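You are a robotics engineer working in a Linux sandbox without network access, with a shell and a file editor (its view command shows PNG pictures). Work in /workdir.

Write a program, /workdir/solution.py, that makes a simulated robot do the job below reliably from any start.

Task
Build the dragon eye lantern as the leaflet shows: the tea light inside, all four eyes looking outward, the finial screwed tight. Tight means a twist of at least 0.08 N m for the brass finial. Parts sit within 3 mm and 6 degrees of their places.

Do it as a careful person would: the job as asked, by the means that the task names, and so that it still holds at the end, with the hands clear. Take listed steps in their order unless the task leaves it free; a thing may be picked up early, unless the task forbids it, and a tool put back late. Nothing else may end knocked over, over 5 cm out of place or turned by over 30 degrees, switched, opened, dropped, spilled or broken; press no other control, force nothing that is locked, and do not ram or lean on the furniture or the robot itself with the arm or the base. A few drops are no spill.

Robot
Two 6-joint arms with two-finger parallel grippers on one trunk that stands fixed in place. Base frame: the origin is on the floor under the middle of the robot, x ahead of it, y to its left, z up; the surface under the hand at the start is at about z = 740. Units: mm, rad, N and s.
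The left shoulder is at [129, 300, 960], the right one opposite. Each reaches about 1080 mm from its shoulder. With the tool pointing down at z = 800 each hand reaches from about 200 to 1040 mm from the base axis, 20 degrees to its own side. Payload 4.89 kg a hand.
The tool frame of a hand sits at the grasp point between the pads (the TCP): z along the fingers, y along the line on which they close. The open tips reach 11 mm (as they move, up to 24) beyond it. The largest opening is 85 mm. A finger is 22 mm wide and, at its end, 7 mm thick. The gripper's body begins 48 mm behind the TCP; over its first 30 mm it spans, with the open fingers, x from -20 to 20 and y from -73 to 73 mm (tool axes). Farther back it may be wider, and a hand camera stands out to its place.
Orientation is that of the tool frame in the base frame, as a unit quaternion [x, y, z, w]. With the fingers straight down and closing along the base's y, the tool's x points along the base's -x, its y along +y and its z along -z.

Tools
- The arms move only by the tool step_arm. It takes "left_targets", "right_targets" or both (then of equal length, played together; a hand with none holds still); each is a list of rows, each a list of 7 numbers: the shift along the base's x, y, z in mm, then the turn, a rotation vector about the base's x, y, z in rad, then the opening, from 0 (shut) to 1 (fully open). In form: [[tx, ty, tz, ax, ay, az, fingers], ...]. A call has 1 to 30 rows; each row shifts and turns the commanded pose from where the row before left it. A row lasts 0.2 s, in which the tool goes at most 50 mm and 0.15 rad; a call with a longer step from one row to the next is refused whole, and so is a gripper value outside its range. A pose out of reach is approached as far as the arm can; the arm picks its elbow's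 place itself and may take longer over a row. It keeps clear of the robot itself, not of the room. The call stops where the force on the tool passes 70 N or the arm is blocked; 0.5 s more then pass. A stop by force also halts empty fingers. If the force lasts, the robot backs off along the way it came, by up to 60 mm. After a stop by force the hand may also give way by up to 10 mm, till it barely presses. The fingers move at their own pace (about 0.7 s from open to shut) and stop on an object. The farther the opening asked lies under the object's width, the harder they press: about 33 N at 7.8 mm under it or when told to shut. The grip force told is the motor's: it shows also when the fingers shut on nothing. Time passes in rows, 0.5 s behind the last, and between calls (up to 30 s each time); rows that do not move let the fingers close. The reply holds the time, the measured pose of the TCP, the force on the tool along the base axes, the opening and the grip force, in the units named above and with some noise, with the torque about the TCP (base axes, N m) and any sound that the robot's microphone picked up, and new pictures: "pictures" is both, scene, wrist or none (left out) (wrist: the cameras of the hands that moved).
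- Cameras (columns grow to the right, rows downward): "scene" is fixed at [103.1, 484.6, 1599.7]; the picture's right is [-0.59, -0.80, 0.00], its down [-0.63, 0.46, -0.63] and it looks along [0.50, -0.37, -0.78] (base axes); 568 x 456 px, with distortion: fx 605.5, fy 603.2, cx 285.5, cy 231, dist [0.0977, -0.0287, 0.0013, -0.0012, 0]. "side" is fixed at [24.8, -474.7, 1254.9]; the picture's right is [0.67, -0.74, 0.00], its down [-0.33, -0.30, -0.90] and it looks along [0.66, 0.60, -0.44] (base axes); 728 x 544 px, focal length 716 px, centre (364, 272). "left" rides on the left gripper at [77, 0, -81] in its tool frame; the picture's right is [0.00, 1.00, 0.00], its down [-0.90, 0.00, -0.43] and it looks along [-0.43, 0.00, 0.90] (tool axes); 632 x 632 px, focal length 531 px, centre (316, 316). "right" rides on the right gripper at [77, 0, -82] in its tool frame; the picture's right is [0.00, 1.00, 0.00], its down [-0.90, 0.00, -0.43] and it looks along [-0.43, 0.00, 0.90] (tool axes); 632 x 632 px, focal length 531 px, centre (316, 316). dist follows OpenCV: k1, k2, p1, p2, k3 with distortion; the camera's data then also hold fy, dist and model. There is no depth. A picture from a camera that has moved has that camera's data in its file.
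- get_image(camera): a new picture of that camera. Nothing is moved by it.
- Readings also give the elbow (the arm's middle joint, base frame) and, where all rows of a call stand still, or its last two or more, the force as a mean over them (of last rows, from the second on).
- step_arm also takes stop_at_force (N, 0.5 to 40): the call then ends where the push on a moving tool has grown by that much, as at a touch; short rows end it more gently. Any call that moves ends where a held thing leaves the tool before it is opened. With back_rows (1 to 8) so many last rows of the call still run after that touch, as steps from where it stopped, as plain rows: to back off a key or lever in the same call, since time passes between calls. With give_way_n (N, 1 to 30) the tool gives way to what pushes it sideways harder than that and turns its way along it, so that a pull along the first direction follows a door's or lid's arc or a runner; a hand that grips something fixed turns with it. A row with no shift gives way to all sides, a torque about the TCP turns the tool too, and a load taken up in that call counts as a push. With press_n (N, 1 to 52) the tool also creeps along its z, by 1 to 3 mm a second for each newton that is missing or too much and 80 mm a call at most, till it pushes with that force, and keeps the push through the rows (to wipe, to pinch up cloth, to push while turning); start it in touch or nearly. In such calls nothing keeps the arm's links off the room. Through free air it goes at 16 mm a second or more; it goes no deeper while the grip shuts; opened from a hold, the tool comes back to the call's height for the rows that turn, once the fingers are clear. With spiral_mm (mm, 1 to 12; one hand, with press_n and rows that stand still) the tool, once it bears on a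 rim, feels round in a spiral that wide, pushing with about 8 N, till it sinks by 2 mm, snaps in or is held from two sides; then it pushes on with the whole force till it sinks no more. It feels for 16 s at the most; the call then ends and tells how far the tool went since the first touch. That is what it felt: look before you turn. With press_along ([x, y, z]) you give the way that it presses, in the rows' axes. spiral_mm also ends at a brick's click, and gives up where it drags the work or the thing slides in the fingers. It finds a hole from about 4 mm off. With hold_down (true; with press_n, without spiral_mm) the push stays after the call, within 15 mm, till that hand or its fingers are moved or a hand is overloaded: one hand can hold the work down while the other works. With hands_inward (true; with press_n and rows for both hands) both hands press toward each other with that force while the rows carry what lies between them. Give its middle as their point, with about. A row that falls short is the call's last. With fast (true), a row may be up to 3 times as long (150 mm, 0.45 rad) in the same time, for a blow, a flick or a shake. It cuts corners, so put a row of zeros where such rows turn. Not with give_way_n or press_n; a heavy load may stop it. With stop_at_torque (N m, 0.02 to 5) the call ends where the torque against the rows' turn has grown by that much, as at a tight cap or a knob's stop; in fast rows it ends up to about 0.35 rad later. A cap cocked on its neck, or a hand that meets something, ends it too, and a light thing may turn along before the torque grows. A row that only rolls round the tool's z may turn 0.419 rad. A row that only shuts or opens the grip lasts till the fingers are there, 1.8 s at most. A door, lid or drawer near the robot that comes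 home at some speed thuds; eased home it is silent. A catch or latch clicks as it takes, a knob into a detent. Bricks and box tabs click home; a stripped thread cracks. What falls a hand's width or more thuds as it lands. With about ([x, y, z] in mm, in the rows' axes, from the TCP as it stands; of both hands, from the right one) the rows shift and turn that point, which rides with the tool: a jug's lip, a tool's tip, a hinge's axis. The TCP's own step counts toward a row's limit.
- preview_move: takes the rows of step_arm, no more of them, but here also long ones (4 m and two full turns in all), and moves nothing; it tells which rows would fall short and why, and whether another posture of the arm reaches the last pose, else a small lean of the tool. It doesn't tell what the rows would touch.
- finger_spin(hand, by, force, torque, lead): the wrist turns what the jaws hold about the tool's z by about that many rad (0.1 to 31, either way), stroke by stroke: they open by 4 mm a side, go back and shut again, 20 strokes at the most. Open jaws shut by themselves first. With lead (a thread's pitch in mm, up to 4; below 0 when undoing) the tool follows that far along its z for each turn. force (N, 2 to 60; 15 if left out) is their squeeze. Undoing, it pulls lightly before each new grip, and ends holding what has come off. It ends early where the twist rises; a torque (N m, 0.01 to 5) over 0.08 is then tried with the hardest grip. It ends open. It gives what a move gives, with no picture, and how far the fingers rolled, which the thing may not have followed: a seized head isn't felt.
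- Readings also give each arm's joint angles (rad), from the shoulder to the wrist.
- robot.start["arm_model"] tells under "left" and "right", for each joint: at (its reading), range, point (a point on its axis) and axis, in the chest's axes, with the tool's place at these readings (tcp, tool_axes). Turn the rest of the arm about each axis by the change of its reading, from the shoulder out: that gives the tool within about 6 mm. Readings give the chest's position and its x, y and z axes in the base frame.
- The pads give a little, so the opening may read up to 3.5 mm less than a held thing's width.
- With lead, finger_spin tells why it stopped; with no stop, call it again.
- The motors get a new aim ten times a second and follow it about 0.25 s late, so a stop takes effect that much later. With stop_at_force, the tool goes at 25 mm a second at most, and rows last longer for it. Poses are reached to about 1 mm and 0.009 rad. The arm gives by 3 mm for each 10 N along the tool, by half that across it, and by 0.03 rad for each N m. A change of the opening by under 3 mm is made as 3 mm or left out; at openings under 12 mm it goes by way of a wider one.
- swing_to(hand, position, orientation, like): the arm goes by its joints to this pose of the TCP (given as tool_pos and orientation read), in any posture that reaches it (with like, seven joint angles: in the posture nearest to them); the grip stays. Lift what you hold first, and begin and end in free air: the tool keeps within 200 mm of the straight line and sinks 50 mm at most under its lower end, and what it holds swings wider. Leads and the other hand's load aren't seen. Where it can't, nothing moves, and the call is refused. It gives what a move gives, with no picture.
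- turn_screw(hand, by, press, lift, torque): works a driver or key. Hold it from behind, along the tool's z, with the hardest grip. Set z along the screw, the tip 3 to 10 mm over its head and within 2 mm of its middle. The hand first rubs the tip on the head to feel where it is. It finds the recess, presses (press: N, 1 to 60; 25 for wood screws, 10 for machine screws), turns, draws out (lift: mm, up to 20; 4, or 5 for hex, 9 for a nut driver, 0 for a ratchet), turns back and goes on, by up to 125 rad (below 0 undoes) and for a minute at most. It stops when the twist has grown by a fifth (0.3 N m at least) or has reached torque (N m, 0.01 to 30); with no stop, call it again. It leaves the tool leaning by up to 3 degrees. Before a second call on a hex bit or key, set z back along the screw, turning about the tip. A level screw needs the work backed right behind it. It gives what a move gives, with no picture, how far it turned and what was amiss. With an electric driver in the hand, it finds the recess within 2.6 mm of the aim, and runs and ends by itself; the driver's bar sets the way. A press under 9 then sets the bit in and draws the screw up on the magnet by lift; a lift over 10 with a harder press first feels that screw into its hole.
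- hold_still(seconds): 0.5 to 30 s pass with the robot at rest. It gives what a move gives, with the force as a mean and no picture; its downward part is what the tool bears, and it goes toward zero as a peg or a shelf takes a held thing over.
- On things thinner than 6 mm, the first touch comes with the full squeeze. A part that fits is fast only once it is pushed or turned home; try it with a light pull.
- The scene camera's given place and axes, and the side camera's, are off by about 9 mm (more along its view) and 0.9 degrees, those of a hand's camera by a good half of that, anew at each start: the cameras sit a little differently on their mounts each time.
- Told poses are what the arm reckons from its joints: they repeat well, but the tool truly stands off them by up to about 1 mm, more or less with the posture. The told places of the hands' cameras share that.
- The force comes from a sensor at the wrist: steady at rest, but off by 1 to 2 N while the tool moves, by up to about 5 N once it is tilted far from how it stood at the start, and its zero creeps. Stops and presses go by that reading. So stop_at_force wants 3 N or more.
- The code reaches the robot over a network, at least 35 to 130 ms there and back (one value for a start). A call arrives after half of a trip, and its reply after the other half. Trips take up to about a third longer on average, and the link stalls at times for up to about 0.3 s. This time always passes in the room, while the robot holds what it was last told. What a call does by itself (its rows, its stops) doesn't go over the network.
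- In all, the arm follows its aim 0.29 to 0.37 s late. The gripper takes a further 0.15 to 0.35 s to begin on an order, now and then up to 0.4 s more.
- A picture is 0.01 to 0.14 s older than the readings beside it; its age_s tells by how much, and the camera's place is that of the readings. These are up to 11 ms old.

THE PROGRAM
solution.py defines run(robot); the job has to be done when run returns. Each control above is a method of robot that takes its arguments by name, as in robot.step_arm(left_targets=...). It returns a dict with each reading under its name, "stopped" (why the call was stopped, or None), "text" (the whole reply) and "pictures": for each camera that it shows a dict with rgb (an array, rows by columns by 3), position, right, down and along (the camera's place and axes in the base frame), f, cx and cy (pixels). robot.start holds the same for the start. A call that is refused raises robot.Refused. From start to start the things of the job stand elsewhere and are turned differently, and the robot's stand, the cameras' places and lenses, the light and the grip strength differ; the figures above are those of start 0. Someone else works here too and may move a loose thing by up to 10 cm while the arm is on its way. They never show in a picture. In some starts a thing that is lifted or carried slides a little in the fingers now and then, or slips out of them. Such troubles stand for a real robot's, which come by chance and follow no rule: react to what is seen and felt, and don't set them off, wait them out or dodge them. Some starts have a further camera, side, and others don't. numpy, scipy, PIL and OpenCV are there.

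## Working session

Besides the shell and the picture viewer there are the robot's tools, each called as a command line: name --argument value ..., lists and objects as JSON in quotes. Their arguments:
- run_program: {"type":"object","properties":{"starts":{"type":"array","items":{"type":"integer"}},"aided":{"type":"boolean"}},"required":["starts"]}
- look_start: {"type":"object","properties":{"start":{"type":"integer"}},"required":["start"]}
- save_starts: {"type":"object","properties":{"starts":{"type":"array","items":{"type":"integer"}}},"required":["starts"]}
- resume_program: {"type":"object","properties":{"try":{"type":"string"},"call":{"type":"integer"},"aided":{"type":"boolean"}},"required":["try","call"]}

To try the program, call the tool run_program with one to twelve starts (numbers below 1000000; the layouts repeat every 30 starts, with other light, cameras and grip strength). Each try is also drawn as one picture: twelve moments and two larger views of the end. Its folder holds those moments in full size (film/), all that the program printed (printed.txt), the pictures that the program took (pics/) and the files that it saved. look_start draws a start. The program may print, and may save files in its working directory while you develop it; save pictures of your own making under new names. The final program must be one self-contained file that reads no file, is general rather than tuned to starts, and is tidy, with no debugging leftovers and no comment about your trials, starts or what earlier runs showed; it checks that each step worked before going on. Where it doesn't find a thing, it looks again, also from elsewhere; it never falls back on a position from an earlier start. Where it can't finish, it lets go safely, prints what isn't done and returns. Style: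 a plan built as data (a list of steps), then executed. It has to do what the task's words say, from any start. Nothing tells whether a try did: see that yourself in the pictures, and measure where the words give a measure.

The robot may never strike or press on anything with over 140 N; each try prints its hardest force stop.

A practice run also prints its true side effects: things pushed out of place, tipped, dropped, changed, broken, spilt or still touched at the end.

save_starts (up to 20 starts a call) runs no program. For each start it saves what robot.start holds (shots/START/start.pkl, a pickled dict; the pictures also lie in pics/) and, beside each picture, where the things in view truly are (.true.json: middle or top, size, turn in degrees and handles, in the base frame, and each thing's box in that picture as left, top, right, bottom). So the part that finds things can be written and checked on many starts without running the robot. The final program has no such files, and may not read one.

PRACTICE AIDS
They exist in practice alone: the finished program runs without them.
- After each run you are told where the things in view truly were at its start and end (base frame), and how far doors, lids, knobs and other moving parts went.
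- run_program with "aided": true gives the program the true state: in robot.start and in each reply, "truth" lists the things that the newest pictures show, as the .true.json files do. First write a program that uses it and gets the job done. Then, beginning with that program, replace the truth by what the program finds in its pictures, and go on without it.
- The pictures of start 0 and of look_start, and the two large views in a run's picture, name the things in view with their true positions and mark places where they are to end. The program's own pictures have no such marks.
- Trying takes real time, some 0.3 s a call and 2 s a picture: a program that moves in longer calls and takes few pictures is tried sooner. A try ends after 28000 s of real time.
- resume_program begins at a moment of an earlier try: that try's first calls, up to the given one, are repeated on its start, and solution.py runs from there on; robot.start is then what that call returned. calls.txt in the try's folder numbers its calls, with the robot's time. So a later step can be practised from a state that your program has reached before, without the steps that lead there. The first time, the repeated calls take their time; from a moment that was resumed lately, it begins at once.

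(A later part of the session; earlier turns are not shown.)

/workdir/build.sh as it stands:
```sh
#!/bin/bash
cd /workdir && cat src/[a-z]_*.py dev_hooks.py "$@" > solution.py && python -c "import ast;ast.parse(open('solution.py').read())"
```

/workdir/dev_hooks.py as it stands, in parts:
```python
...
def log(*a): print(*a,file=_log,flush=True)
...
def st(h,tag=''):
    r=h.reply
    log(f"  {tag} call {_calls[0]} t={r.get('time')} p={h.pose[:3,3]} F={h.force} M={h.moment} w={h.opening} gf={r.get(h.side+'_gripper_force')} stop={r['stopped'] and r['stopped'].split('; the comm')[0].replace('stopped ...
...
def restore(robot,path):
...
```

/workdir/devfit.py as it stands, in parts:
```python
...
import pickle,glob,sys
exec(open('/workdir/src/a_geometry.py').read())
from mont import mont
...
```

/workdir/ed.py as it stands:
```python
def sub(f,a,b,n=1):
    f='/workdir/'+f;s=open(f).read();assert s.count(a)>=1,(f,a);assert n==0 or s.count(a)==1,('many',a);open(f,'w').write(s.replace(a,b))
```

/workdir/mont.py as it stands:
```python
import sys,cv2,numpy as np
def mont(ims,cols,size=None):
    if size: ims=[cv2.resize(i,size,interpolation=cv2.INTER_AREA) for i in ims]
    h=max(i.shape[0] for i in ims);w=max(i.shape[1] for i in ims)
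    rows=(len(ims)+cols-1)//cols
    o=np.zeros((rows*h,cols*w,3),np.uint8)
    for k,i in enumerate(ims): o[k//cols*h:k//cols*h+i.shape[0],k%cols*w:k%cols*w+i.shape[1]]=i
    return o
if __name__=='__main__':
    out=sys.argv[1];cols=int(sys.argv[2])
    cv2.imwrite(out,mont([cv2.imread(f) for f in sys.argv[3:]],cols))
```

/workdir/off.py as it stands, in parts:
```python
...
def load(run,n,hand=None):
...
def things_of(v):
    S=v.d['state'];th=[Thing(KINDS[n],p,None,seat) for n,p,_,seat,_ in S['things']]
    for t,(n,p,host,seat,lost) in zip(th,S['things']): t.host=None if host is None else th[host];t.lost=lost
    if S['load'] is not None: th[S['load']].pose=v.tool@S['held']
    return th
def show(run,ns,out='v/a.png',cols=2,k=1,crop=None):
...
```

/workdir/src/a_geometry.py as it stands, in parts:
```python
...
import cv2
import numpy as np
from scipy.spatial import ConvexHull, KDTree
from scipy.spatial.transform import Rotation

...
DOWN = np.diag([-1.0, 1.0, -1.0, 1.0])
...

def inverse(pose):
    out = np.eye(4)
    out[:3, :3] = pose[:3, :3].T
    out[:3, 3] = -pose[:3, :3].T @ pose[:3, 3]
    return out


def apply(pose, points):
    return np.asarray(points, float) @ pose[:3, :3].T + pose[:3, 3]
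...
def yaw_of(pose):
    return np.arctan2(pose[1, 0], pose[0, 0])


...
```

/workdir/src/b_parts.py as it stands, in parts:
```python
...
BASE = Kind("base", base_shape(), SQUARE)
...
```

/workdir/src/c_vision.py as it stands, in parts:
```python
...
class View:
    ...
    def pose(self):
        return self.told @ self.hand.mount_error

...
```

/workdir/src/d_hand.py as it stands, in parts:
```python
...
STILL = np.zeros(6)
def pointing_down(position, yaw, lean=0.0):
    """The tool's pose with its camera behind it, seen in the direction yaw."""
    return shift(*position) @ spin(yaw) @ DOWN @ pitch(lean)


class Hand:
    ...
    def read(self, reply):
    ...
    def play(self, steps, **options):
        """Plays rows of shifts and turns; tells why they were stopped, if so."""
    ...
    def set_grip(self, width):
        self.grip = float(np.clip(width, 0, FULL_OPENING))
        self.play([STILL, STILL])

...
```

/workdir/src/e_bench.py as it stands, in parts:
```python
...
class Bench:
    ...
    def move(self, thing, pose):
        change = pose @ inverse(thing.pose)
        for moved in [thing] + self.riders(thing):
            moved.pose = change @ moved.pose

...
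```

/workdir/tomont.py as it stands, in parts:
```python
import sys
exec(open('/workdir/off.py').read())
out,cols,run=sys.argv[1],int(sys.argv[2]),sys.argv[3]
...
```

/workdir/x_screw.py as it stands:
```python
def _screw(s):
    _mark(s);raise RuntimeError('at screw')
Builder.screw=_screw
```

```bash
cd /workdir && python - <<'E'
exec(open('/workdir/off.py').read())
for n in (20,30,35,40,43):
    v=load('runs/016_start4',n);b=[t for t in things_of(v) if t.kind is BASE][0];print(n,np.linalg.svd(b.pose[:3,:3])[1].tolist())
from ed import sub
sub('src/a_geometry.py','''def inverse(pose):
    out = np.eye(4)
    out[:3, :3] = pose[:3, :3].T
    out[:3, 3] = -pose[:3, :3].T @ pose[:3, 3]
    return out


''','')
sub('src/a_geometry.py','''import numpy as np
''','''import numpy as np
from numpy.linalg import inv as inverse
''')
E
./build.sh x_screw.py
```

```text
20 [1.0000000000008384, 1.0, 0.9999999999999438]
30 [1.000000065501868, 1.0, 0.9999999956174646]
35 [1.000008187763413, 1.0, 0.9999994521865369]
40 [1.0051304466091848, 1.0, 0.9996576755723574]
43 [1.136474931448852, 1.0, 0.9914788976451925]
```

run_program --starts '[2,3,4]' --aided true

```text
start 2: the program ran to its end; ended at 489 s after 247 calls; force stops 0; side effects: lantern finial is still touched; picture: runs/017_start2/film.png
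truly, at the start (base frame, mm): lantern base middle [643.0, 141.0, 754.0], turned 105.0 degrees; electric tea light middle [463.0, 102.0, 761.0], turned -141.0 degrees; grooved post middle [471.0, 5.0, 802.0], turned -88.0 degrees; eye pane middle [465.0, 335.0, 793.0], turned -97.0 degrees; grooved post middle [519.0, 6.0, 802.0], turned -88.0 degrees; eye pane middle [514.0, 329.0, 793.0], turned -97.0 degrees; grooved post middle [567.0, 8.0, 802.0], turned -88.0 degrees; eye pane middle [564.0, 323.0, 793.0], turned -97.0 degrees; grooved post middle [615.0, 10.0, 802.0], turned -88.0 degrees; eye pane middle [613.0, 316.0, 793.0], turned -97.0 degrees; lantern roof middle [550.0, -172.0, 772.0], turned -84.0 degrees; brass finial middle [749.0, 293.0, 755.0], turned 67.0 degrees; pane holder middle [545.0, 325.0, 753.0], turned -97.0 degrees; post holder middle [543.0, 7.0, 753.0], turned -88.0 degrees; leaflet middle [936.0, 34.0, 873.0], turned -81.0 degrees; spacer pillar middle [580.0, -365.0, 776.0], turned -90.0 degrees
truly, at the end (base frame, mm): lantern base middle [643.0, 141.0, 754.0], turned 105.0 degrees; electric tea light middle [643.0, 141.0, 773.0], turned -130.0 degrees; grooved post middle [673.0, 192.0, 802.0], turned -76.0 degrees; eye pane middle [632.0, 185.0, 809.0], turned -165.0 degrees; grooved post middle [592.0, 171.0, 802.0], turned -76.0 degrees; eye pane middle [654.0, 96.0, 809.0], turned 15.0 degrees; grooved post middle [694.0, 111.0, 802.0], turned -75.0 degrees; eye pane middle [687.0, 152.0, 809.0], turned 104.0 degrees; grooved post middle [613.0, 89.0, 802.0], turned -75.0 degrees; eye pane middle [599.0, 128.0, 809.0], turned -75.0 degrees; lantern roof middle [643.0, 141.0, 877.0], turned 15.0 degrees; brass finial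 middle [643.0, 141.0, 920.0], turned 54.0 degrees; post holder middle [543.0, 7.0, 753.0], turned -88.0 degrees; pane holder middle [543.0, 325.0, 753.0], turned -98.0 degrees; leaflet middle [936.0, 34.0, 873.0], turned -81.0 degrees; thick washer middle [528.0, -494.0, 759.0], turned -90.0 degrees
 in advance
    self.screw()
    ~~~~~~~~~~^^
  File "solution.py", line 1334, in _screw
    _mark(s);raise RuntimeError('at screw')
             ^^^^^^^^^^^^^^^^^^^^^^^^^^^^^^
RuntimeError: at screw

start 3: the program ran to its end; ended at 433 s after 212 calls; force stops 0; side effects: lantern roof is still touched; picture: runs/017_start3/film.png
truly, at the start (base frame, mm): lantern base middle [595.0, 206.0, 754.0], turned 68.0 degrees; electric tea light middle [774.0, 55.0, 761.0], turned 93.0 degrees; grooved post middle [548.0, 10.0, 802.0], turned -86.0 degrees; eye pane middle [541.0, 363.0, 793.0], turned -93.0 degrees; grooved post middle [596.0, 13.0, 802.0], turned -86.0 degrees; eye pane middle [591.0, 360.0, 793.0], turned -93.0 degrees; grooved post middle [644.0, 16.0, 802.0], turned -86.0 degrees; eye pane middle [641.0, 357.0, 793.0], turned -93.0 degrees; grooved post middle [692.0, 19.0, 802.0], turned -86.0 degrees; eye pane middle [691.0, 355.0, 793.0], turned -93.0 degrees; lantern roof middle [609.0, -147.0, 772.0], turned -155.0 degrees; brass finial middle [684.0, 476.0, 755.0], turned 95.0 degrees; post holder middle [620.0, 14.0, 753.0], turned -86.0 degrees; pane holder middle [621.0, 359.0, 753.0], turned -93.0 degrees
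truly, at the end (base frame, mm): lantern base middle [595.0, 206.0, 754.0], turned 68.0 degrees; electric tea light middle [595.0, 206.0, 773.0], turned 129.0 degrees; grooved post middle [618.0, 152.0, 802.0], turned -111.0 degrees; eye pane middle [611.0, 248.0, 809.0], turned 158.0 degrees; grooved post middle [540.0, 183.0, 802.0], turned -113.0 degrees; eye pane middle [578.0, 164.0, 809.0], turned -22.0 degrees; grooved post middle [649.0, 230.0, 802.0], turned -112.0 degrees; eye pane middle [553.0, 224.0, 809.0], turned -112.0 degrees; grooved post middle [571.0, 261.0, 802.0], turned -112.0 degrees; eye pane middle [637.0, 190.0, 809.0], turned 68.0 degrees; lantern roof middle [626.0, 194.0, 903.0], turned -112.0 degrees; brass finial middle [684.0, 476.0, 755.0], turned 95.0 degrees; pane holder middle [621.0, 359.0, 753.0], turned -93.0 degrees; post holder middle [620.0, 14.0, 753.0], turned -86.0 degrees; leaflet middle [932.0, 107.0, 873.0], turned -95.0 degrees; thick washer middle [528.0, -444.0, 759.0], turned -90.0 degrees
Trouble: the base is not where it was.
lf.recover()
    ~~~~~~~~~~~~^^
  File "solution.py", line 1286, in g
    r=f(s,*a,**k)
  File "solution.py", line 1230, in recover
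    raise RuntimeError("still holding")
RuntimeError: still holding

start 4: the program ran to its end; ended at 484 s after 238 calls; force stops 0; side effects: lantern finial is still touched; picture: runs/017_start4/film.png
truly, at the start (base frame, mm): lantern base middle [545.0, 150.0, 754.0], turned 172.0 degrees; electric tea light middle [525.0, -131.0, 761.0], turned 26.0 degrees; grooved post middle [465.0, 3.0, 802.0], turned -82.0 degrees; eye pane middle [442.0, 315.0, 793.0], turned -87.0 degrees; grooved post middle [513.0, 10.0, 802.0], turned -82.0 degrees; eye pane middle [492.0, 318.0, 793.0], turned -87.0 degrees; grooved post middle [560.0, 17.0, 802.0], turned -82.0 degrees; eye pane middle [542.0, 321.0, 793.0], turned -87.0 degrees; grooved post middle [608.0, 24.0, 802.0], turned -82.0 degrees; eye pane middle [591.0, 324.0, 793.0], turned -87.0 degrees; lantern roof middle [660.0, -142.0, 772.0], turned -36.0 degrees; brass finial middle [480.0, 469.0, 755.0], turned -161.0 degrees; post holder middle [536.0, 13.0, 753.0], turned -82.0 degrees; pane holder middle [522.0, 320.0, 753.0], turned -87.0 degrees; spacer pillar middle [530.0, -315.0, 776.0], turned -90.0 degrees; puppet eyeball middle [607.0, -330.0, 767.0], turned -90.0 degrees
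truly, at the end (base frame, mm): lantern base middle [545.0, 150.0, 754.0], turned 172.0 degrees; electric tea light middle [545.0, 150.0, 773.0], turned 7.0 degrees; grooved post middle [593.0, 186.0, 802.0], turned -98.0 degrees; eye pane middle [552.0, 196.0, 809.0], turned 172.0 degrees; grooved post middle [509.0, 198.0, 802.0], turned -98.0 degrees; eye pane middle [540.0, 105.0, 809.0], turned -8.0 degrees; grooved post middle [498.0, 114.0, 802.0], turned -98.0 degrees; eye pane middle [591.0, 144.0, 809.0], turned 82.0 degrees; grooved post middle [581.0, 103.0, 802.0], turned -98.0 degrees; eye pane middle [500.0, 157.0, 809.0], turned -98.0 degrees; lantern roof middle [546.0, 151.0, 877.0], turned -8.0 degrees; brass finial middle [546.0, 151.0, 920.0], turned 173.0 degrees; post holder middle [536.0, 13.0, 753.0], turned -82.0 degrees; pane holder middle [522.0, 320.0, 753.0], turned -87.0 degrees; leaflet middle [853.0, 181.0, 873.0], turned -92.0 degrees; thick washer middle [478.0, -444.0, 759.0], turned -90.0 degrees
 in advance
    self.screw()
    ~~~~~~~~~~^^
  File "solution.py", line 1334, in _screw
    _mark(s);raise RuntimeError('at screw')
             ^^^^^^^^^^^^^^^^^^^^^^^^^^^^^^
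RuntimeError: at screw
```

```bash
cd /workdir && for s in 2 3 4; do echo == $s; cut -c1-190 runs/017_start$s/log.txt | awk '/PICK roof/{f=1} /Traceback/{f=0} f'; done; grep -c PUT runs/017_*/log.txt; grep -h feel runs/017_*/log.txt | cut -c1-150; python - <<'E'
exec(open('/workdir/off.py').read())
import os
n=lambda r:len(glob.glob(r+'/v_*'))
r='runs/017_start3';N=n(r);show(r,[N-1],'v/b.png',cols=1)
r='runs/017_start2';N=n(r);show(r,[N-7,N-6,N-5,N-3,N-2,N-1],cols=3)
E
```

```text
== 2
PICK roof [ 549.09 -170.23  739.82] rot [0.   0.   5.58] grip [ 0.   0.  61.2] rot [0. 0. 0.]
  look 52 call 209 t=420.8 at [ 549.15 -171.77  892.75] rot [ -0.15  -0.11 -84.15]
    fit roof n442 e0.82 c0.99 [ 0.98 -1.86  0.2 ] [0.   0.   0.01]
  look 53 call 212 t=425.6 at [ 549.98 -172.98  838.  ] rot [ -0.18  -0.13 -84.65]
    fit roof n472 e0.74 c0.99 [-0.28  0.46 -0.13] [ 0.  0. -0.]
  grip 15.0 call 216 t=433.3 p=[ 549.5 -171.6  800.9] F=[0.1 0.5 1.4] M=[ 0.03  0.18 -0.01] w=24.1 gf=42.5 stop=None []
PUT
  look 54 call 220 t=440.7 at [675.84 149.75 932.12] rot [ 0.    0.16 14.3 ]
    load n471 e0.77 c0.99 [-0.66 -0.13  0.02] [0.04 0.08 0.23] held [ 0.67  0.03 61.18] rot [-0.06  0.07 -0.23]
    fit base n294 e0.82 c0.92 [-0.88  0.95  0.01] [0.   0.   0.01]
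    fit post n159 e0.88 c0.73 [-0.27 -0.19  0.02] [ 0.58  0.16 -0.13]
    fit post n0 e0.00 c0.00 unseen [0. 0. 0.] [ 0.  0. -0.]
    fit post n143 e0.77 c0.74 [-0.29 -0.12  0.04] [ 0.14  0.2  -0.26]
    fit post n0 e0.00 c0.00 unseen [0. 0. 0.] [ 0.  0. -0.]
  look 55 call 223 t=445.8 at [642.66 141.46 920.32] rot [-0.02  0.15 14.25]
    load n471 e0.78 c0.99 [-0.01  0.01 -0.02] [0.01 0.04 0.02] held [ 0.67  0.04 61.21] rot [-0.09  0.11 -0.25]
    fit base n188 e0.82 c0.91 [ 0.09 -0.52 -0.02] [ 0.    0.   -0.06]
    fit post n46 e0.98 c0.96 [-0.09 -0.15 -0.  ] [ 0.31 -0.21  0.06]
    fit post n0 e0.00 c0.00 unseen [0. 0. 0.] [0. 0. 0.]
    fit post n37 e0.80 c0.88 [-0.04 -0.05 -0.  ] [0.09 0.02 0.04]
    fit post n0 e0.00 c0.00 unseen [0. 0. 0.] [0. 0. 0.]
  feel 7N to 897.2 call 225 t=452.5 p=[643.  141.4 905.2] F=[0.8 0.6 1.3] M=[-0.09  0.1  -0.03] w=24.1 gf=42.6 stop=row 16 : touch []
  grip 32 call 226 t=454.1 p=[643.  141.4 905.2] F=[0.8 0.9 0.5] M=[-0.13  0.11 -0.02] w=31.6 gf=0.1 stop=None []
  look 56 call 229 t=456.9 at [642.99 141.22 945.34] rot [-0.02 -0.09 13.96]
    fit base n171 e0.79 c1.00 [ 0.12 -0.1  -0.02] [0.   0.   0.01]
    fit roof n461 e0.77 c1.00 [-0.04  0.18 -0.38] [ 0.04 -0.01 -0.05]
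== call 229 t=456.9 cpu=82
PICK finial [747.48 290.51 739.98] rot [ 0.    0.   -2.54] grip [ 0.    0.   26.07] rot [0. 0. 0.]
  look 57 call 231 t=460.9 at [747.26 290.54 892.98] rot [-0.23  0.26 -2.55]
    fit finial n79 e0.99 c1.00 [1.   3.22 0.04] [ 0.  0. -0.]
  look 58 call 234 t=467.5 at [748.8  293.81 803.82] rot [-0.22  0.24 -2.52]
    fit finial n120 e0.81 c0.93 [-0.04 -0.35  0.07] [0.   0.   0.02]
  grip 18.0 call 238 t=475.0 p=[748.3 293.9 765.8] F=[1.  0.1 0. ] M=[ 0.01  0.13 -0.01] w=26.4 gf=42.0 stop=None []
PUT
  look 59 call 242 t=480.9 at [642.09 141.06 954.22] rot [ -0.06  -0.21 -15.72]
    load n100 e0.85 c0.71 [-0.    0.01  0.22] [-0.17 -0.58  0.  ] held [ 0.01  0.01 25.84] rot [ 0.01 -0.6  -0.  ]
    fit base n90 e0.95 c1.00 [ 0.31  0.35 -0.01] [0.   0.   0.05]
    fit roof n427 e0.79 c0.99 [-0.24  0.17 -0.52] [ 0.17  0.17 -0.15]
  look 60 call 245 t=484.2 at [643.   141.35 941.34] rot [  0.05   0.51 -15.72]
    load n98 e0.84 c0.71 [ 0.02 -0.03  0.06] [-0.06 -0.22 -0.  ] held [-0.02 -0.01 25.78] rot [ 0.01 -0.83  0.  ]
    fit base n103 e0.94 c1.00 [-0.29 -0.3  -0.02] [ 0.    0.   -0.01]
    fit roof n430 e0.81 c1.00 [-0.11  0.16 -0.56] [ 0.04  0.09 -0.14]
  feel 3N to 923.8 call 247 t=488.6 p=[642.7 141.3 929.7] F=[0.6 0.5 0.3] M=[-0.05  0.12  0.  ] w=26.4 gf=42.2 stop=row 12 : touch []
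== call 247 t=488.6 cpu=83
== 3
PICK roof [ 608.94 -146.51  739.71] rot [ 0.    0.   24.53] grip [ 0.   0.  61.2] rot [0. 0. 0.]
  look 49 call 200 t=411.6 at [ 607.65 -146.03  890.81] rot [  0.39   0.35 -65.59]
    fit roof n463 e0.85 c0.99 [ 0.07 -1.07  0.09] [ 0.    0.   -0.02]
  look 50 call 203 t=416.4 at [ 608.51 -146.68  836.67] rot [  0.04  -0.05 -65.55]
    fit roof n520 e0.84 c1.00 [-0.19  0.06  0.13] [ 0.  0. -0.]
  grip 15.0 call 207 t=423.1 p=[ 608.7 -146.9  799.7] F=[ 0.9 -0.3 -0.2] M=[0.07 0.14 0.01] w=24.1 gf=20.2 stop=None []
PUT
  look 51 call 211 t=429.7 at [625.19 193.73 930.18] rot [ -0.19   0.16 -22.07]
    load n536 e0.70 c0.97 [0.71 0.58 2.26] [0.47 0.07 0.12] held [-0.43  0.8  58.93] rot [-0.41  0.24 -0.12]
    fit base n167 e0.37 c1.00 BAD [-0.33 -0.11 -0.  ] [ 0.    0.   -0.28]
TROUBLE <run_path>.Trouble: the base is not where it was n167 e0.37 c1.00 BAD
== 4
PICK roof [ 660.7  -142.39  740.15] rot [ 0.    0.   54.54] grip [ 0.   0.  61.2] rot [0. 0. 0.]
  look 49 call 200 t=412.8 at [ 660.85 -142.11  891.32] rot [ -0.06   0.38 -35.22]
    fit roof n462 e0.86 c0.98 [-0.41 -0.22 -0.23] [0.   0.   0.08]
  look 50 call 203 t=417.7 at [ 660.9  -142.13  837.23] rot [ -0.06  -0.34 -35.23]
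    fit roof n508 e0.82 c0.99 [-0.15 -0.01  0.31] [0.   0.   0.01]
  grip 15.0 call 207 t=424.7 p=[ 660.3 -142.7  801.2] F=[ 0.2 -0.1  1.8] M=[-0.06  0.18  0.  ] w=24.0 gf=30.2 stop=None []
PUT
  look 51 call 211 t=431.2 at [579.8  145.65 931.52] rot [ 0.28 -0.05 -7.54]
    load n515 e0.73 c0.97 [-0.61 -0.29  0.16] [-0.07  0.24 -0.12] held [ 0.56 -0.37 61.03] rot [0.1  0.23 0.12]
    fit base n271 e0.70 c0.93 [-0.17 -0.36 -0.03] [ 0.    0.   -0.02]
    fit post n0 e0.00 c0.00 unseen [0. 0. 0.] [ 0.  0. -0.]
    fit post n128 e0.85 c0.59 [-0.02  0.04 -0.01] [-0.02 -0.03 -0.19]
    fit post n125 e0.73 c0.75 [ 0.05 -0.06  0.02] [-0.1  -0.07  0.21]
    fit post n0 e0.00 c0.00 unseen [0. 0. 0.] [0. 0. 0.]
  look 52 call 214 t=436.9 at [546.71 150.2  919.03] rot [ 0.26 -0.06 -7.55]
    load n514 e0.74 c0.99 [-0.01 -0.01  0.02] [ 0.02 -0.01 -0.01] held [ 0.57 -0.38 61.01] rot [0.08 0.22 0.13]
    fit base n201 e0.80 c1.00 [ 0.2   0.44 -0.03] [ 0.    0.   -0.01]
    fit post n0 e0.00 c0.00 unseen [0. 0. 0.] [0. 0. 0.]
    fit post n46 e0.97 c0.81 [ 0.02  0.06 -0.  ] [-0.08 -0.08 -0.04]
    fit post n46 e0.93 c0.84 [-0.14 -0.01 -0.  ] [ 0.15 -0.17  0.15]
    fit post n0 e0.00 c0.00 unseen [0. 0. 0.] [0. 0. 0.]
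  feel 7N to 896.9 call 216 t=443.9 p=[546.9 150.1 905.3] F=[-0.1  0.2  1.1] M=[0.03 0.   0.01] w=24.0 gf=30.7 stop=row 16 : touch []
  grip 32 call 217 t=445.5 p=[546.9 150.1 905.3] F=[0.3 0.2 0.4] M=[0.01 0.03 0.01] w=32.0 gf=0.0 stop=None []
  look 53 call 220 t=448.4 at [546.35 150.7  944.91] rot [-0.1  -0.32 -7.53]
    fit base n176 e0.86 c1.00 [ 0.18  0.05 -0.02] [ 0.    0.   -0.01]
    fit roof n492 e0.80 c0.99 [ 0.78  0.14 -0.55] [-0.11 -0.03 -0.04]
== call 220 t=448.4 cpu=81
PICK finial [481.03 468.5  740.  ] rot [0.   0.   3.44] grip [ 0.    0.   26.07] rot [0. 0. 0.]
  look 54 call 222 t=453.1 at [480.22 469.16 891.84] rot [ 0.12  0.28 18.51]
    fit finial n79 e0.92 c0.99 [-0.14 -0.03  0.02] [ 0.    0.   -0.01]
  look 55 call 225 t=459.7 at [481.03 468.62 802.03] rot [ 0.11  0.28 18.49]
    fit finial n124 e0.89 c0.91 [-0.15 -0.03  0.13] [0. 0. 0.]
  grip 18.0 call 229 t=467.5 p=[480.8 468.3 765.2] F=[ 0.4 -0.6  0.1] M=[0.13 0.06 0.01] w=26.8 gf=37.2 stop=None []
PUT
  look 56 call 233 t=474.2 at [545.8  151.11 953.14] rot [-0.22  0.05 -7.64]
    load n122 e0.75 c0.66 [ 0.24 -0.33  0.96] [-0.07 -0.67  0.  ] held [-0.28 -0.3  25.11] rot [-0.02 -0.68 -0.  ]
    fit base n172 e0.85 c1.00 [-0.14 -0.28 -0.01] [ 0.    0.   -0.04]
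    fit roof n449 e0.78 c0.98 [ 0.78  0.14 -0.44] [ 0.03  0.01 -0.03]
  look 57 call 236 t=478.2 at [545.86 150.97 939.93] rot [-0.02  0.71 -7.63]
    load n123 e0.75 c0.67 [-0.05 -0.03  0.04] [ 0.02  0.04 -0.  ] held [-0.24 -0.33 25.07] rot [-0.03 -0.64 -0.  ]
    fit base n180 e0.89 c1.00 [-0.11 -0.11 -0.03] [0.   0.   0.01]
    fit roof n442 e0.80 c0.98 [ 0.76  0.11 -0.5 ] [ 0.18 -0.04 -0.02]
  feel 3N to 923.0 call 238 t=483.7 p=[546.2 150.7 929.5] F=[ 0.7 -0.3  0.8] M=[0.16 0.08 0.02] w=26.8 gf=37.1 stop=row 11 : touch []
== call 238 t=483.7 cpu=84
runs/017_start2/log.txt:11
runs/017_start3/log.txt:10
runs/017_start4/log.txt:11
  feel 5N to 773.1 call 41 t=117.4 p=[642.7 141.1 781.6] F=[0.8 0.2 0.4] M=[-0.04  0.08  0.01] w=37.1 gf=12.8 stop=row 16 : touch []
  feel 10N to 831.5 call 60 t=151.6 p=[671.9 192.2 840.5] F=[0.2 0.8 1.1] M=[-0.12  0.06  0.  ] w=15.9 gf=34.9 stop=row 19 : touch []
  feel 10N to 832.5 call 79 t=185.6 p=[591.3 170.5 841.3] F=[0.1 0.2 1.3] M=[-0.04  0.1   0.  ] w=15.9 gf=37.5 stop=row 18 : touch []
  feel 10N to 832.1 call 98 t=217.0 p=[694.4 110.7 854.5] F=[0.7 1.  2.3] M=[-0.08  0.14  0.01] w=15.9 gf=37.7 stop=row 10 : touch []
  feel 11N to 832.4 call 107 t=233.0 p=[693.6 111.1 841.4] F=[0.8 0.1 2. ] M=[-0.01  0.15 -0.01] w=15.9 gf=38.5 stop=row 20 : touch []
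  feel 10N to 831.2 call 126 t=266.7 p=[612.3  89.6 840.9] F=[-0.1  0.2  0.9] M=[-0.07  0.   -0.02] w=15.9 gf=38.1 stop=row 19 : touch []
  feel 7N to 848.0 call 145 t=303.4 p=[632.6 180.9 856.9] F=[0.3 0.5 1.2] M=[-0.06  0.03 -0.02] w=4.1 gf=38.8 stop=row 30 : touch []
  feel 7N to 848.2 call 164 t=340.3 p=[654.  100.  856.9] F=[0.2 0.8 1.2] M=[-0.06 -0.03 -0.02] w=4.1 gf=39.2 stop=row 30 : touch []
  feel 7N to 845.2 call 183 t=378.0 p=[683.1 150.2 857.9] F=[0.7 0.8 1.9] M=[-0.04 -0.07  0.01] w=4.1 gf=39.2 stop=row 28 : touch []
  feel 7N to 848.3 call 203 t=412.4 p=[603.1 129.  856.5] F=[0.  0.7 0.7] M=[-0.08 -0.02 -0.01] w=4.1 gf=39.1 stop=row 30 : touch []
  feel 7N to 897.2 call 225 t=452.5 p=[643.  141.4 905.2] F=[0.8 0.6 1.3] M=[-0.09  0.1  -0.03] w=24.1 gf=42.6 stop=row 16 : touch []
  feel 3N to 923.8 call 247 t=488.6 p=[642.7 141.3 929.7] F=[0.6 0.5 0.3] M=[-0.05  0.12  0.  ] w=26.4 gf=42.2 stop=row 12 : touch []
  feel 5N to 772.9 call 41 t=119.1 p=[594.1 205.7 781.7] F=[0.7 0.1 0.9] M=[-0.02  0.03  0.02] w=37.5 gf=8.5 stop=row 16 : touch []
  feel 10N to 831.0 call 61 t=153.5 p=[618.9 150.6 840.3] F=[0.6 0.1 0.8] M=[-0.03  0.05  0.01] w=16.0 gf=19.3 stop=row 19 : touch []
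  feel 10N to 831.3 call 80 t=186.5 p=[540.4 182.3 840.7] F=[ 0.6 -0.5  1.2] M=[ 0.03 -0.05  0.02] w=16.0 gf=21.1 stop=row 19 : touch []
  feel 10N to 831.1 call 99 t=221.1 p=[649.8 228.9 840.5] F=[0.4 0.5 1.1] M=[-0.06  0.05  0.02] w=16.0 gf=21.6 stop=row 19 : touch []
  feel 10N to 831.3 call 118 t=254.9 p=[571.9 260.2 840.7] F=[ 0.7 -0.3  1.2] M=[-0.01  0.13  0.  ] w=16.0 gf=21.6 stop=row 19 : touch []
  feel 7N to 848.6 call 137 t=291.6 p=[610.5 244.3 857.3] F=[0.7 0.1 1. ] M=[-0.01  0.    0.02] w=3.9 gf=21.3 stop=row 30 : touch []
  feel 7N to 848.1 call 156 t=326.2 p=[579.2 167.2 857.4] F=[ 0.6 -0.2  0.3] M=[0.03 0.03 0.  ] w=3.9 gf=21.3 stop=row 30 : touch []
  feel 7N to 847.2 call 175 t=362.4 p=[556.7 223.1 856.2] F=[ 0.8 -0.1  0.5] M=[-0.06  0.13  0.01] w=3.9 gf=21.1 stop=row 30 : touch []
  feel 7N to 847.3 call 194 t=400.8 p=[633.5 190.2 856.9] F=[ 0.7 -0.1  0.7] M=[-0.08  0.08 -0.01] w=3.9 gf=21.4 stop=row 30 : touch []
  feel 5N to 774.2 call 41 t=119.2 p=[545.3 150.4 783.2] F=[-0.2 -1.1  0.7] M=[ 0.11 -0.04  0.01] w=37.2 gf=14.4 stop=row 15 : touch []
  feel 10N to 831.9 call 61 t=154.4 p=[592.5 186.3 841.4] F=[-0.1 -0.4  0.3] M=[ 0.09  0.01 -0.01] w=15.9 gf=32.9 stop=row 19 : touch []
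  feel 10N to 831.1 call 80 t=189.4 p=[509.2 197.6 840.6] F=[-0.1 -0.4  0.6] M=[0.06 0.03 0.  ] w=15.9 gf=33.2 stop=row 18 : touch []
  feel 10N to 832.3 call 99 t=222.2 p=[498.2 113.8 841.9] F=[ 0.2 -0.4  1.2] M=[0.04 0.   0.03] w=15.9 gf=33.0 stop=row 17 : touch []
  feel 10N to 830.9 call 118 t=255.6 p=[581.2 102.8 840.1] F=[-0.2  0.2  0.3] M=[0.02 0.   0.  ] w=15.9 gf=32.7 stop=row 19 : touch []
  feel 7N to 848.5 call 137 t=292.2 p=[552.3 191.8 857.3] F=[ 0.  -0.2  0.6] M=[ 0.06 -0.02  0.02] w=4.0 gf=34.0 stop=row 30 : touch []
  feel 7N to 848.3 call 156 t=328.6 p=[540.8 108.3 856.9] F=[-0.1 -0.2  0.7] M=[ 0.04 -0.03  0.  ] w=4.0 gf=33.9 stop=row 30 : touch []
  feel 7N to 846.8 call 175 t=368.7 p=[587.6 143.3 855.8] F=[-0.7 -0.1 -0.2] M=[-0.01 -0.09  0.02] w=4.0 gf=34.2 stop=row 30 : touch []
  feel 7N to 846.9 call 194 t=403.7 p=[504.4 154.7 855.7] F=[-0.1 -0.7  1.1] M=[ 0.15 -0.01  0.02] w=4.0 gf=33.8 stop=row 30 : touch []
  feel 7N to 896.9 call 216 t=443.9 p=[546.9 150.1 905.3] F=[-0.1  0.2  1.1] M=[0.03 0.   0.01] w=24.0 gf=30.7 stop=row 16 : touch []
  feel 3N to 923.0 call 238 t=483.7 p=[546.2 150.7 929.5] F=[ 0.7 -0.3  0.8] M=[0.16 0.08 0.02] w=26.8 gf=37.1 stop=row 11 : touch []
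```

View /workdir/v/a.png

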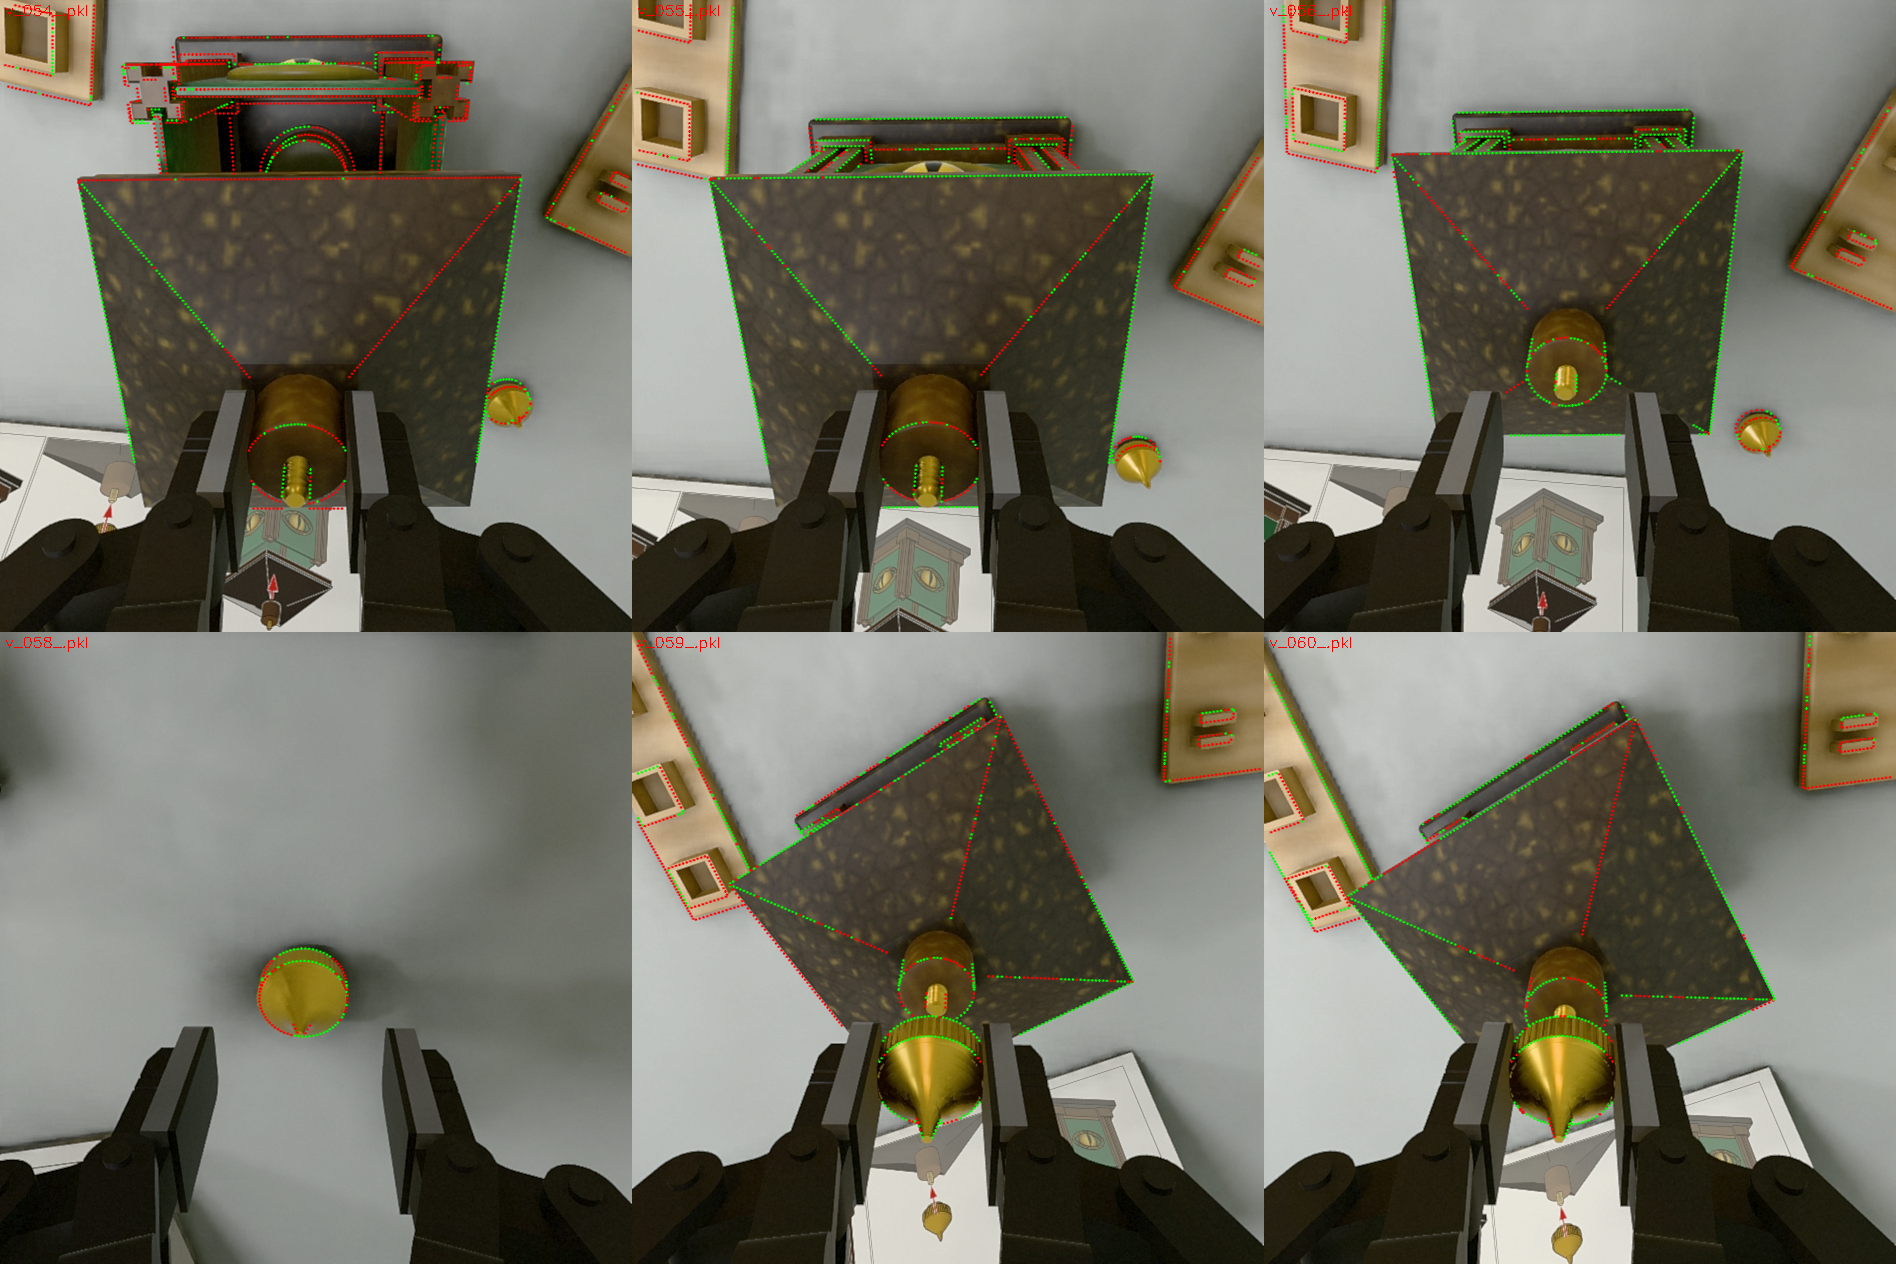

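View /workdir/v/b.png

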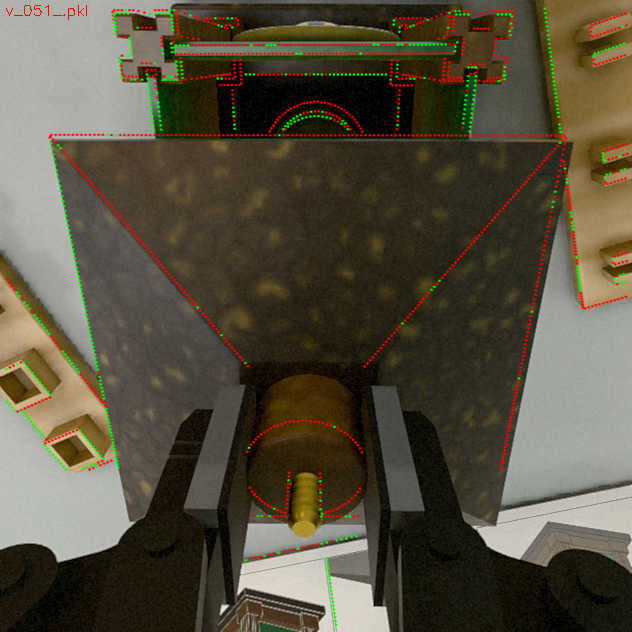

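```bash
cd /workdir && cat > x_spin.py <<'E'
def tr(robot,tag=''):
    T=robot.get_image(camera='left')['truth']
    log('   truth',tag,[(t['name'][-6:],t['centre'],t['yaw'],t['tilt'],t['foot_top_z']) for t in T if t['name'] in('brass finial','lantern roof','lantern base')])
def run(robot):
    b=restore(robot,'/workdir/runs/017_start2/s_0247.pkl');h=b.hand
    tr(robot)
    for k in range(6):
        r=h.read(robot.finger_spin(hand='left',by=12,force=15,torque=0.15,lead=1.0));st(h,'spin');log(r['left_joint angles'],r['stopped']);tr(robot)
        if r['stopped']: break
    log(r['text'])
E
./build.sh x_spin.py
```

```text
(no output)
```

resume_program --try "017_start2" --call 247 --aided true

```text
start 2: the program ran to its end; ended at 665 s after 10 calls; force stops 0; side effects: none; picture: runs/018_start2/film.png
truly, at the start (base frame, mm): lantern base middle [643.0, 141.0, 754.0], turned 105.0 degrees; electric tea light middle [463.0, 102.0, 761.0], turned -141.0 degrees; grooved post middle [471.0, 5.0, 802.0], turned -88.0 degrees; eye pane middle [465.0, 335.0, 793.0], turned -97.0 degrees; grooved post middle [519.0, 6.0, 802.0], turned -88.0 degrees; eye pane middle [514.0, 329.0, 793.0], turned -97.0 degrees; grooved post middle [567.0, 8.0, 802.0], turned -88.0 degrees; eye pane middle [564.0, 323.0, 793.0], turned -97.0 degrees; grooved post middle [615.0, 10.0, 802.0], turned -88.0 degrees; eye pane middle [613.0, 316.0, 793.0], turned -97.0 degrees; lantern roof middle [550.0, -172.0, 772.0], turned -84.0 degrees; brass finial middle [749.0, 293.0, 755.0], turned 67.0 degrees; pane holder middle [545.0, 325.0, 753.0], turned -97.0 degrees; post holder middle [543.0, 7.0, 753.0], turned -88.0 degrees; leaflet middle [936.0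, 34.0, 873.0], turned -81.0 degrees; spacer pillar middle [580.0, -365.0, 776.0], turned -90.0 degrees
truly, at the end (base frame, mm): lantern base middle [644.0, 142.0, 754.0], turned 93.0 degrees; electric tea light middle [643.0, 142.0, 773.0], turned -140.0 degrees; grooved post middle [683.0, 186.0, 802.0], turned -86.0 degrees; eye pane middle [642.0, 187.0, 809.0], turned -177.0 degrees; grooved post middle [599.0, 181.0, 802.0], turned -87.0 degrees; eye pane middle [645.0, 96.0, 809.0], turned 3.0 degrees; grooved post middle [688.0, 102.0, 802.0], turned -87.0 degrees; eye pane middle [689.0, 143.0, 809.0], turned 93.0 degrees; grooved post middle [604.0, 97.0, 802.0], turned -88.0 degrees; eye pane middle [598.0, 139.0, 809.0], turned -87.0 degrees; lantern roof middle [643.0, 141.0, 877.0], turned 4.0 degrees; brass finial middle [643.0, 141.0, 914.0], turned 43.0 degrees; post holder middle [543.0, 7.0, 753.0], turned -88.0 degrees; pane holder middle [543.0, 325.0, 753.0], turned -98.0 degrees; leaflet middle [936.0, 34.0, 873.0], turned -81.0 degrees; thick washer middle [528.0, -494.0, 759.0], turned -90.0 degrees
```

```bash
cd /workdir && cat runs/018_start2/log.txt | cut -c1-600; cat runs/018_start2/printed.txt
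```

```text
   truth  [('n base', [643.0, 141.0, 754.0], 105.0, 0, [740.0, 768.0]), ('n roof', [643.0, 141.0, 877.0], 15.0, 0, [844.0, 909.0]), ('finial', [643.0, 141.0, 920.0], 54.0, 0, [904.0, 935.0])]
  spin call 248 t=533.4 p=[644.1 140.9 929.9] F=[ 0.4  0.3 -0.4] M=[-0.03  0.06 -0.01] w=39.1 gf=0.0 stop=None ['fingers rolled: 12.008', 'strokes: 5']
[0.234, 0.442, 0.0, 1.583, 2.019, 1.562, -2.613] None
   truth  [('n base', [643.0, 141.0, 754.0], 105.0, 0, [740.0, 768.0]), ('n roof', [643.0, 141.0, 877.0], 15.0, 0, [844.0, 909.0]), ('finial', [643.0, 141.0, 918.0], 90.0, 0, [902.0, 933.0])]
  spin call 248 t=586.3 p=[643.7 141.1 929.1] F=[0.6 0.6 0. ] M=[-0.07  0.07 -0.01] w=39.1 gf=0.0 stop=None ['fingers rolled: 12.008', 'strokes: 5']
[0.237, 0.445, 0.0, 1.58, 2.014, 1.573, -2.04] None
   truth  [('n base', [643.0, 141.0, 754.0], 105.0, 0, [740.0, 768.0]), ('n roof', [643.0, 141.0, 877.0], 14.0, 0, [844.0, 909.0]), ('finial', [643.0, 141.0, 916.0], 125.0, 0, [900.0, 931.0])]
  spin call 248 t=639.0 p=[644.4 141.  927.7] F=[ 1.4  0.6 -0.6] M=[-0.07  0.19  0.  ] w=39.1 gf=0.1 stop=None ['fingers rolled: 12.008', 'strokes: 5']
[0.243, 0.445, 0.0, 1.585, 2.03, 1.587, -1.459] None
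   truth  [('n base', [643.0, 141.0, 754.0], 105.0, 0, [740.0, 768.0]), ('n roof', [643.0, 141.0, 877.0], 14.0, 0, [844.0, 909.0]), ('finial', [643.0, 141.0, 914.0], 159.0, 0, [898.0, 929.0])]
  spin call 248 t=664.6 p=[643.8 140.2 928.4] F=[1.2 0.3 0.1] M=[-0.01  0.17 -0.01] w=39.7 gf=0.0 stop=the twist at the wrist rose to the torque asked for ['fingers rolled: 1.85', 'strokes: 3']
[0.244, 0.449, 0.0, 1.574, 2.012, 1.587, 0.693] the twist at the wrist rose to the torque asked for
   truth  [('n base', [644.0, 142.0, 754.0], 93.0, 0, [740.0, 768.0]), ('n roof', [643.0, 141.0, 877.0], 4.0, 0, [844.0, 909.0]), ('finial', [643.0, 141.0, 914.0], 43.0, 0, [898.0, 929.0])]
time: 664.6
left_tool_pos: [643.8, 140.2, 928.4]
left_orientation: [-0.222, 0.975, 0.01, -0.001]
left_wrist_force: [1.2, 0.3, 0.1]
left_mean force: [1.0, 0.26, 0.03]
left_moment: [-0.01, 0.17, -0.01]
left_opening: 39.7
left_gripper_force: 0.0
left_joint angles: [0.244, 0.449, 0.0, 1.574, 2.012, 1.587, 0.693]
left_elbow: [237.0, 369.2, 1343.0]
right_tool_pos: [349.7, -480.1, 1099.7]
right_orientation: [0.0, 1.0, -0.001, 0.001]
right_wrist_force: [-0.1, 0.3, 0.3]
right_mean force: [-0.14, 0.25, 0.32]
right_moment: [-0.06, -0.04, 0.0]
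right_opening: 85.3
right_gripper_force: 0.1
right_joint angles: [-0.674, -0.565, 0.0, 2.079, 1.515, 1.573, -0.672]
right_elbow: [-114.0, -271.9, 1319.2]
chest position: [0.1, 0.1, 960.0]
chest axes: [[1.0, 0.0, 0.0], [0.0, 1.0, 0.0], [0.0, 0.0, 1.0]]
fingers rolled: 1.85
strokes: 3
stopped: the twist at the wrist rose to the torque asked for
```

```bash
cd /workdir && cat > x_spin.py <<'E'
def tr(robot,tag=''):
    T=robot.get_image(camera='left')['truth']
    log('   truth',tag,[(t['name'][-6:],t['centre'],t['yaw'],t['tilt'],t['foot_top_z'][0]) for t in T if t['name'] in('brass finial','lantern roof','lantern base')])
def mz(h):
    m=[]
    for _ in range(6): h.play([STILL]);m.append(h.moment[2])
    return f'Mz {np.mean(m):.3f} +- {np.std(m):.3f} F {h.force} yaw {np.degrees(yaw_of(h.pose@DOWN)):.1f} z {h.pose[2,3]}'
def run(robot):
    b=restore(robot,'/workdir/runs/017_start2/s_0247.pkl');h=b.hand
    tr(robot)
    for k in range(3):
        r=h.read(robot.finger_spin(hand='left',by=30,force=15,lead=1.0));st(h,'spin');log(r['left_joint angles'],r['stopped']);tr(robot)
        if r['stopped']: break
    h.aim=h.pose.copy();h.grip=40
    h.move(pointing_down([643,141,897.6+26],0.8));log('free',mz(h));tr(robot)
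    h.set_grip(18);log('grip',mz(h))
    for k in range(14):
        h.play([np.r_[0,0,0,0,0,-0.01]]*2);log(k,mz(h))
        if k%3==2: tr(robot)
    h.set_grip(40);tr(robot)
E
./build.sh x_spin.py
```

```text
(no output)
```

resume_program --try "017_start2" --call 247 --aided true

```text
start 2: the program ran to its end; ended at 791 s after 127 calls; force stops 0; side effects: none; picture: runs/019_start2/film.png
truly, at the start (base frame, mm): lantern base middle [643.0, 141.0, 754.0], turned 105.0 degrees; electric tea light middle [463.0, 102.0, 761.0], turned -141.0 degrees; grooved post middle [471.0, 5.0, 802.0], turned -88.0 degrees; eye pane middle [465.0, 335.0, 793.0], turned -97.0 degrees; grooved post middle [519.0, 6.0, 802.0], turned -88.0 degrees; eye pane middle [514.0, 329.0, 793.0], turned -97.0 degrees; grooved post middle [567.0, 8.0, 802.0], turned -88.0 degrees; eye pane middle [564.0, 323.0, 793.0], turned -97.0 degrees; grooved post middle [615.0, 10.0, 802.0], turned -88.0 degrees; eye pane middle [613.0, 316.0, 793.0], turned -97.0 degrees; lantern roof middle [550.0, -172.0, 772.0], turned -84.0 degrees; brass finial middle [749.0, 293.0, 755.0], turned 67.0 degrees; pane holder middle [545.0, 325.0, 753.0], turned -97.0 degrees; post holder middle [543.0, 7.0, 753.0], turned -88.0 degrees; leaflet middle [936.0, 34.0, 873.0], turned -81.0 degrees; spacer pillar middle [580.0, -365.0, 776.0], turned -90.0 degrees
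truly, at the end (base frame, mm): lantern base middle [643.0, 138.0, 754.0], turned 67.0 degrees; grooved post middle [698.0, 160.0, 802.0], turned -113.0 degrees; grooved post middle [621.0, 193.0, 802.0], turned -113.0 degrees; eye pane middle [624.0, 97.0, 809.0], turned -23.0 degrees; grooved post middle [665.0, 83.0, 802.0], turned -113.0 degrees; eye pane middle [684.0, 120.0, 810.0], turned 67.0 degrees; grooved post middle [587.0, 117.0, 802.0], turned -113.0 degrees; eye pane middle [601.0, 157.0, 810.0], turned -114.0 degrees; lantern roof middle [643.0, 139.0, 877.0], turned -25.0 degrees; brass finial middle [643.0, 139.0, 914.0], turned 15.0 degrees; post holder middle [543.0, 7.0, 753.0], turned -88.0 degrees; pane holder middle [543.0, 325.0, 753.0], turned -98.0 degrees; leaflet middle [936.0, 34.0, 873.0], turned -81.0 degrees; thick washer middle [528.0, -494.0, 759.0], turned -90.0 degrees; thick washer middle [528.0, -448.0, 759.0], turned -90.0 degrees; nylon bush middle [528.0, -402.0, 761.0], turned -90.0 degrees
```

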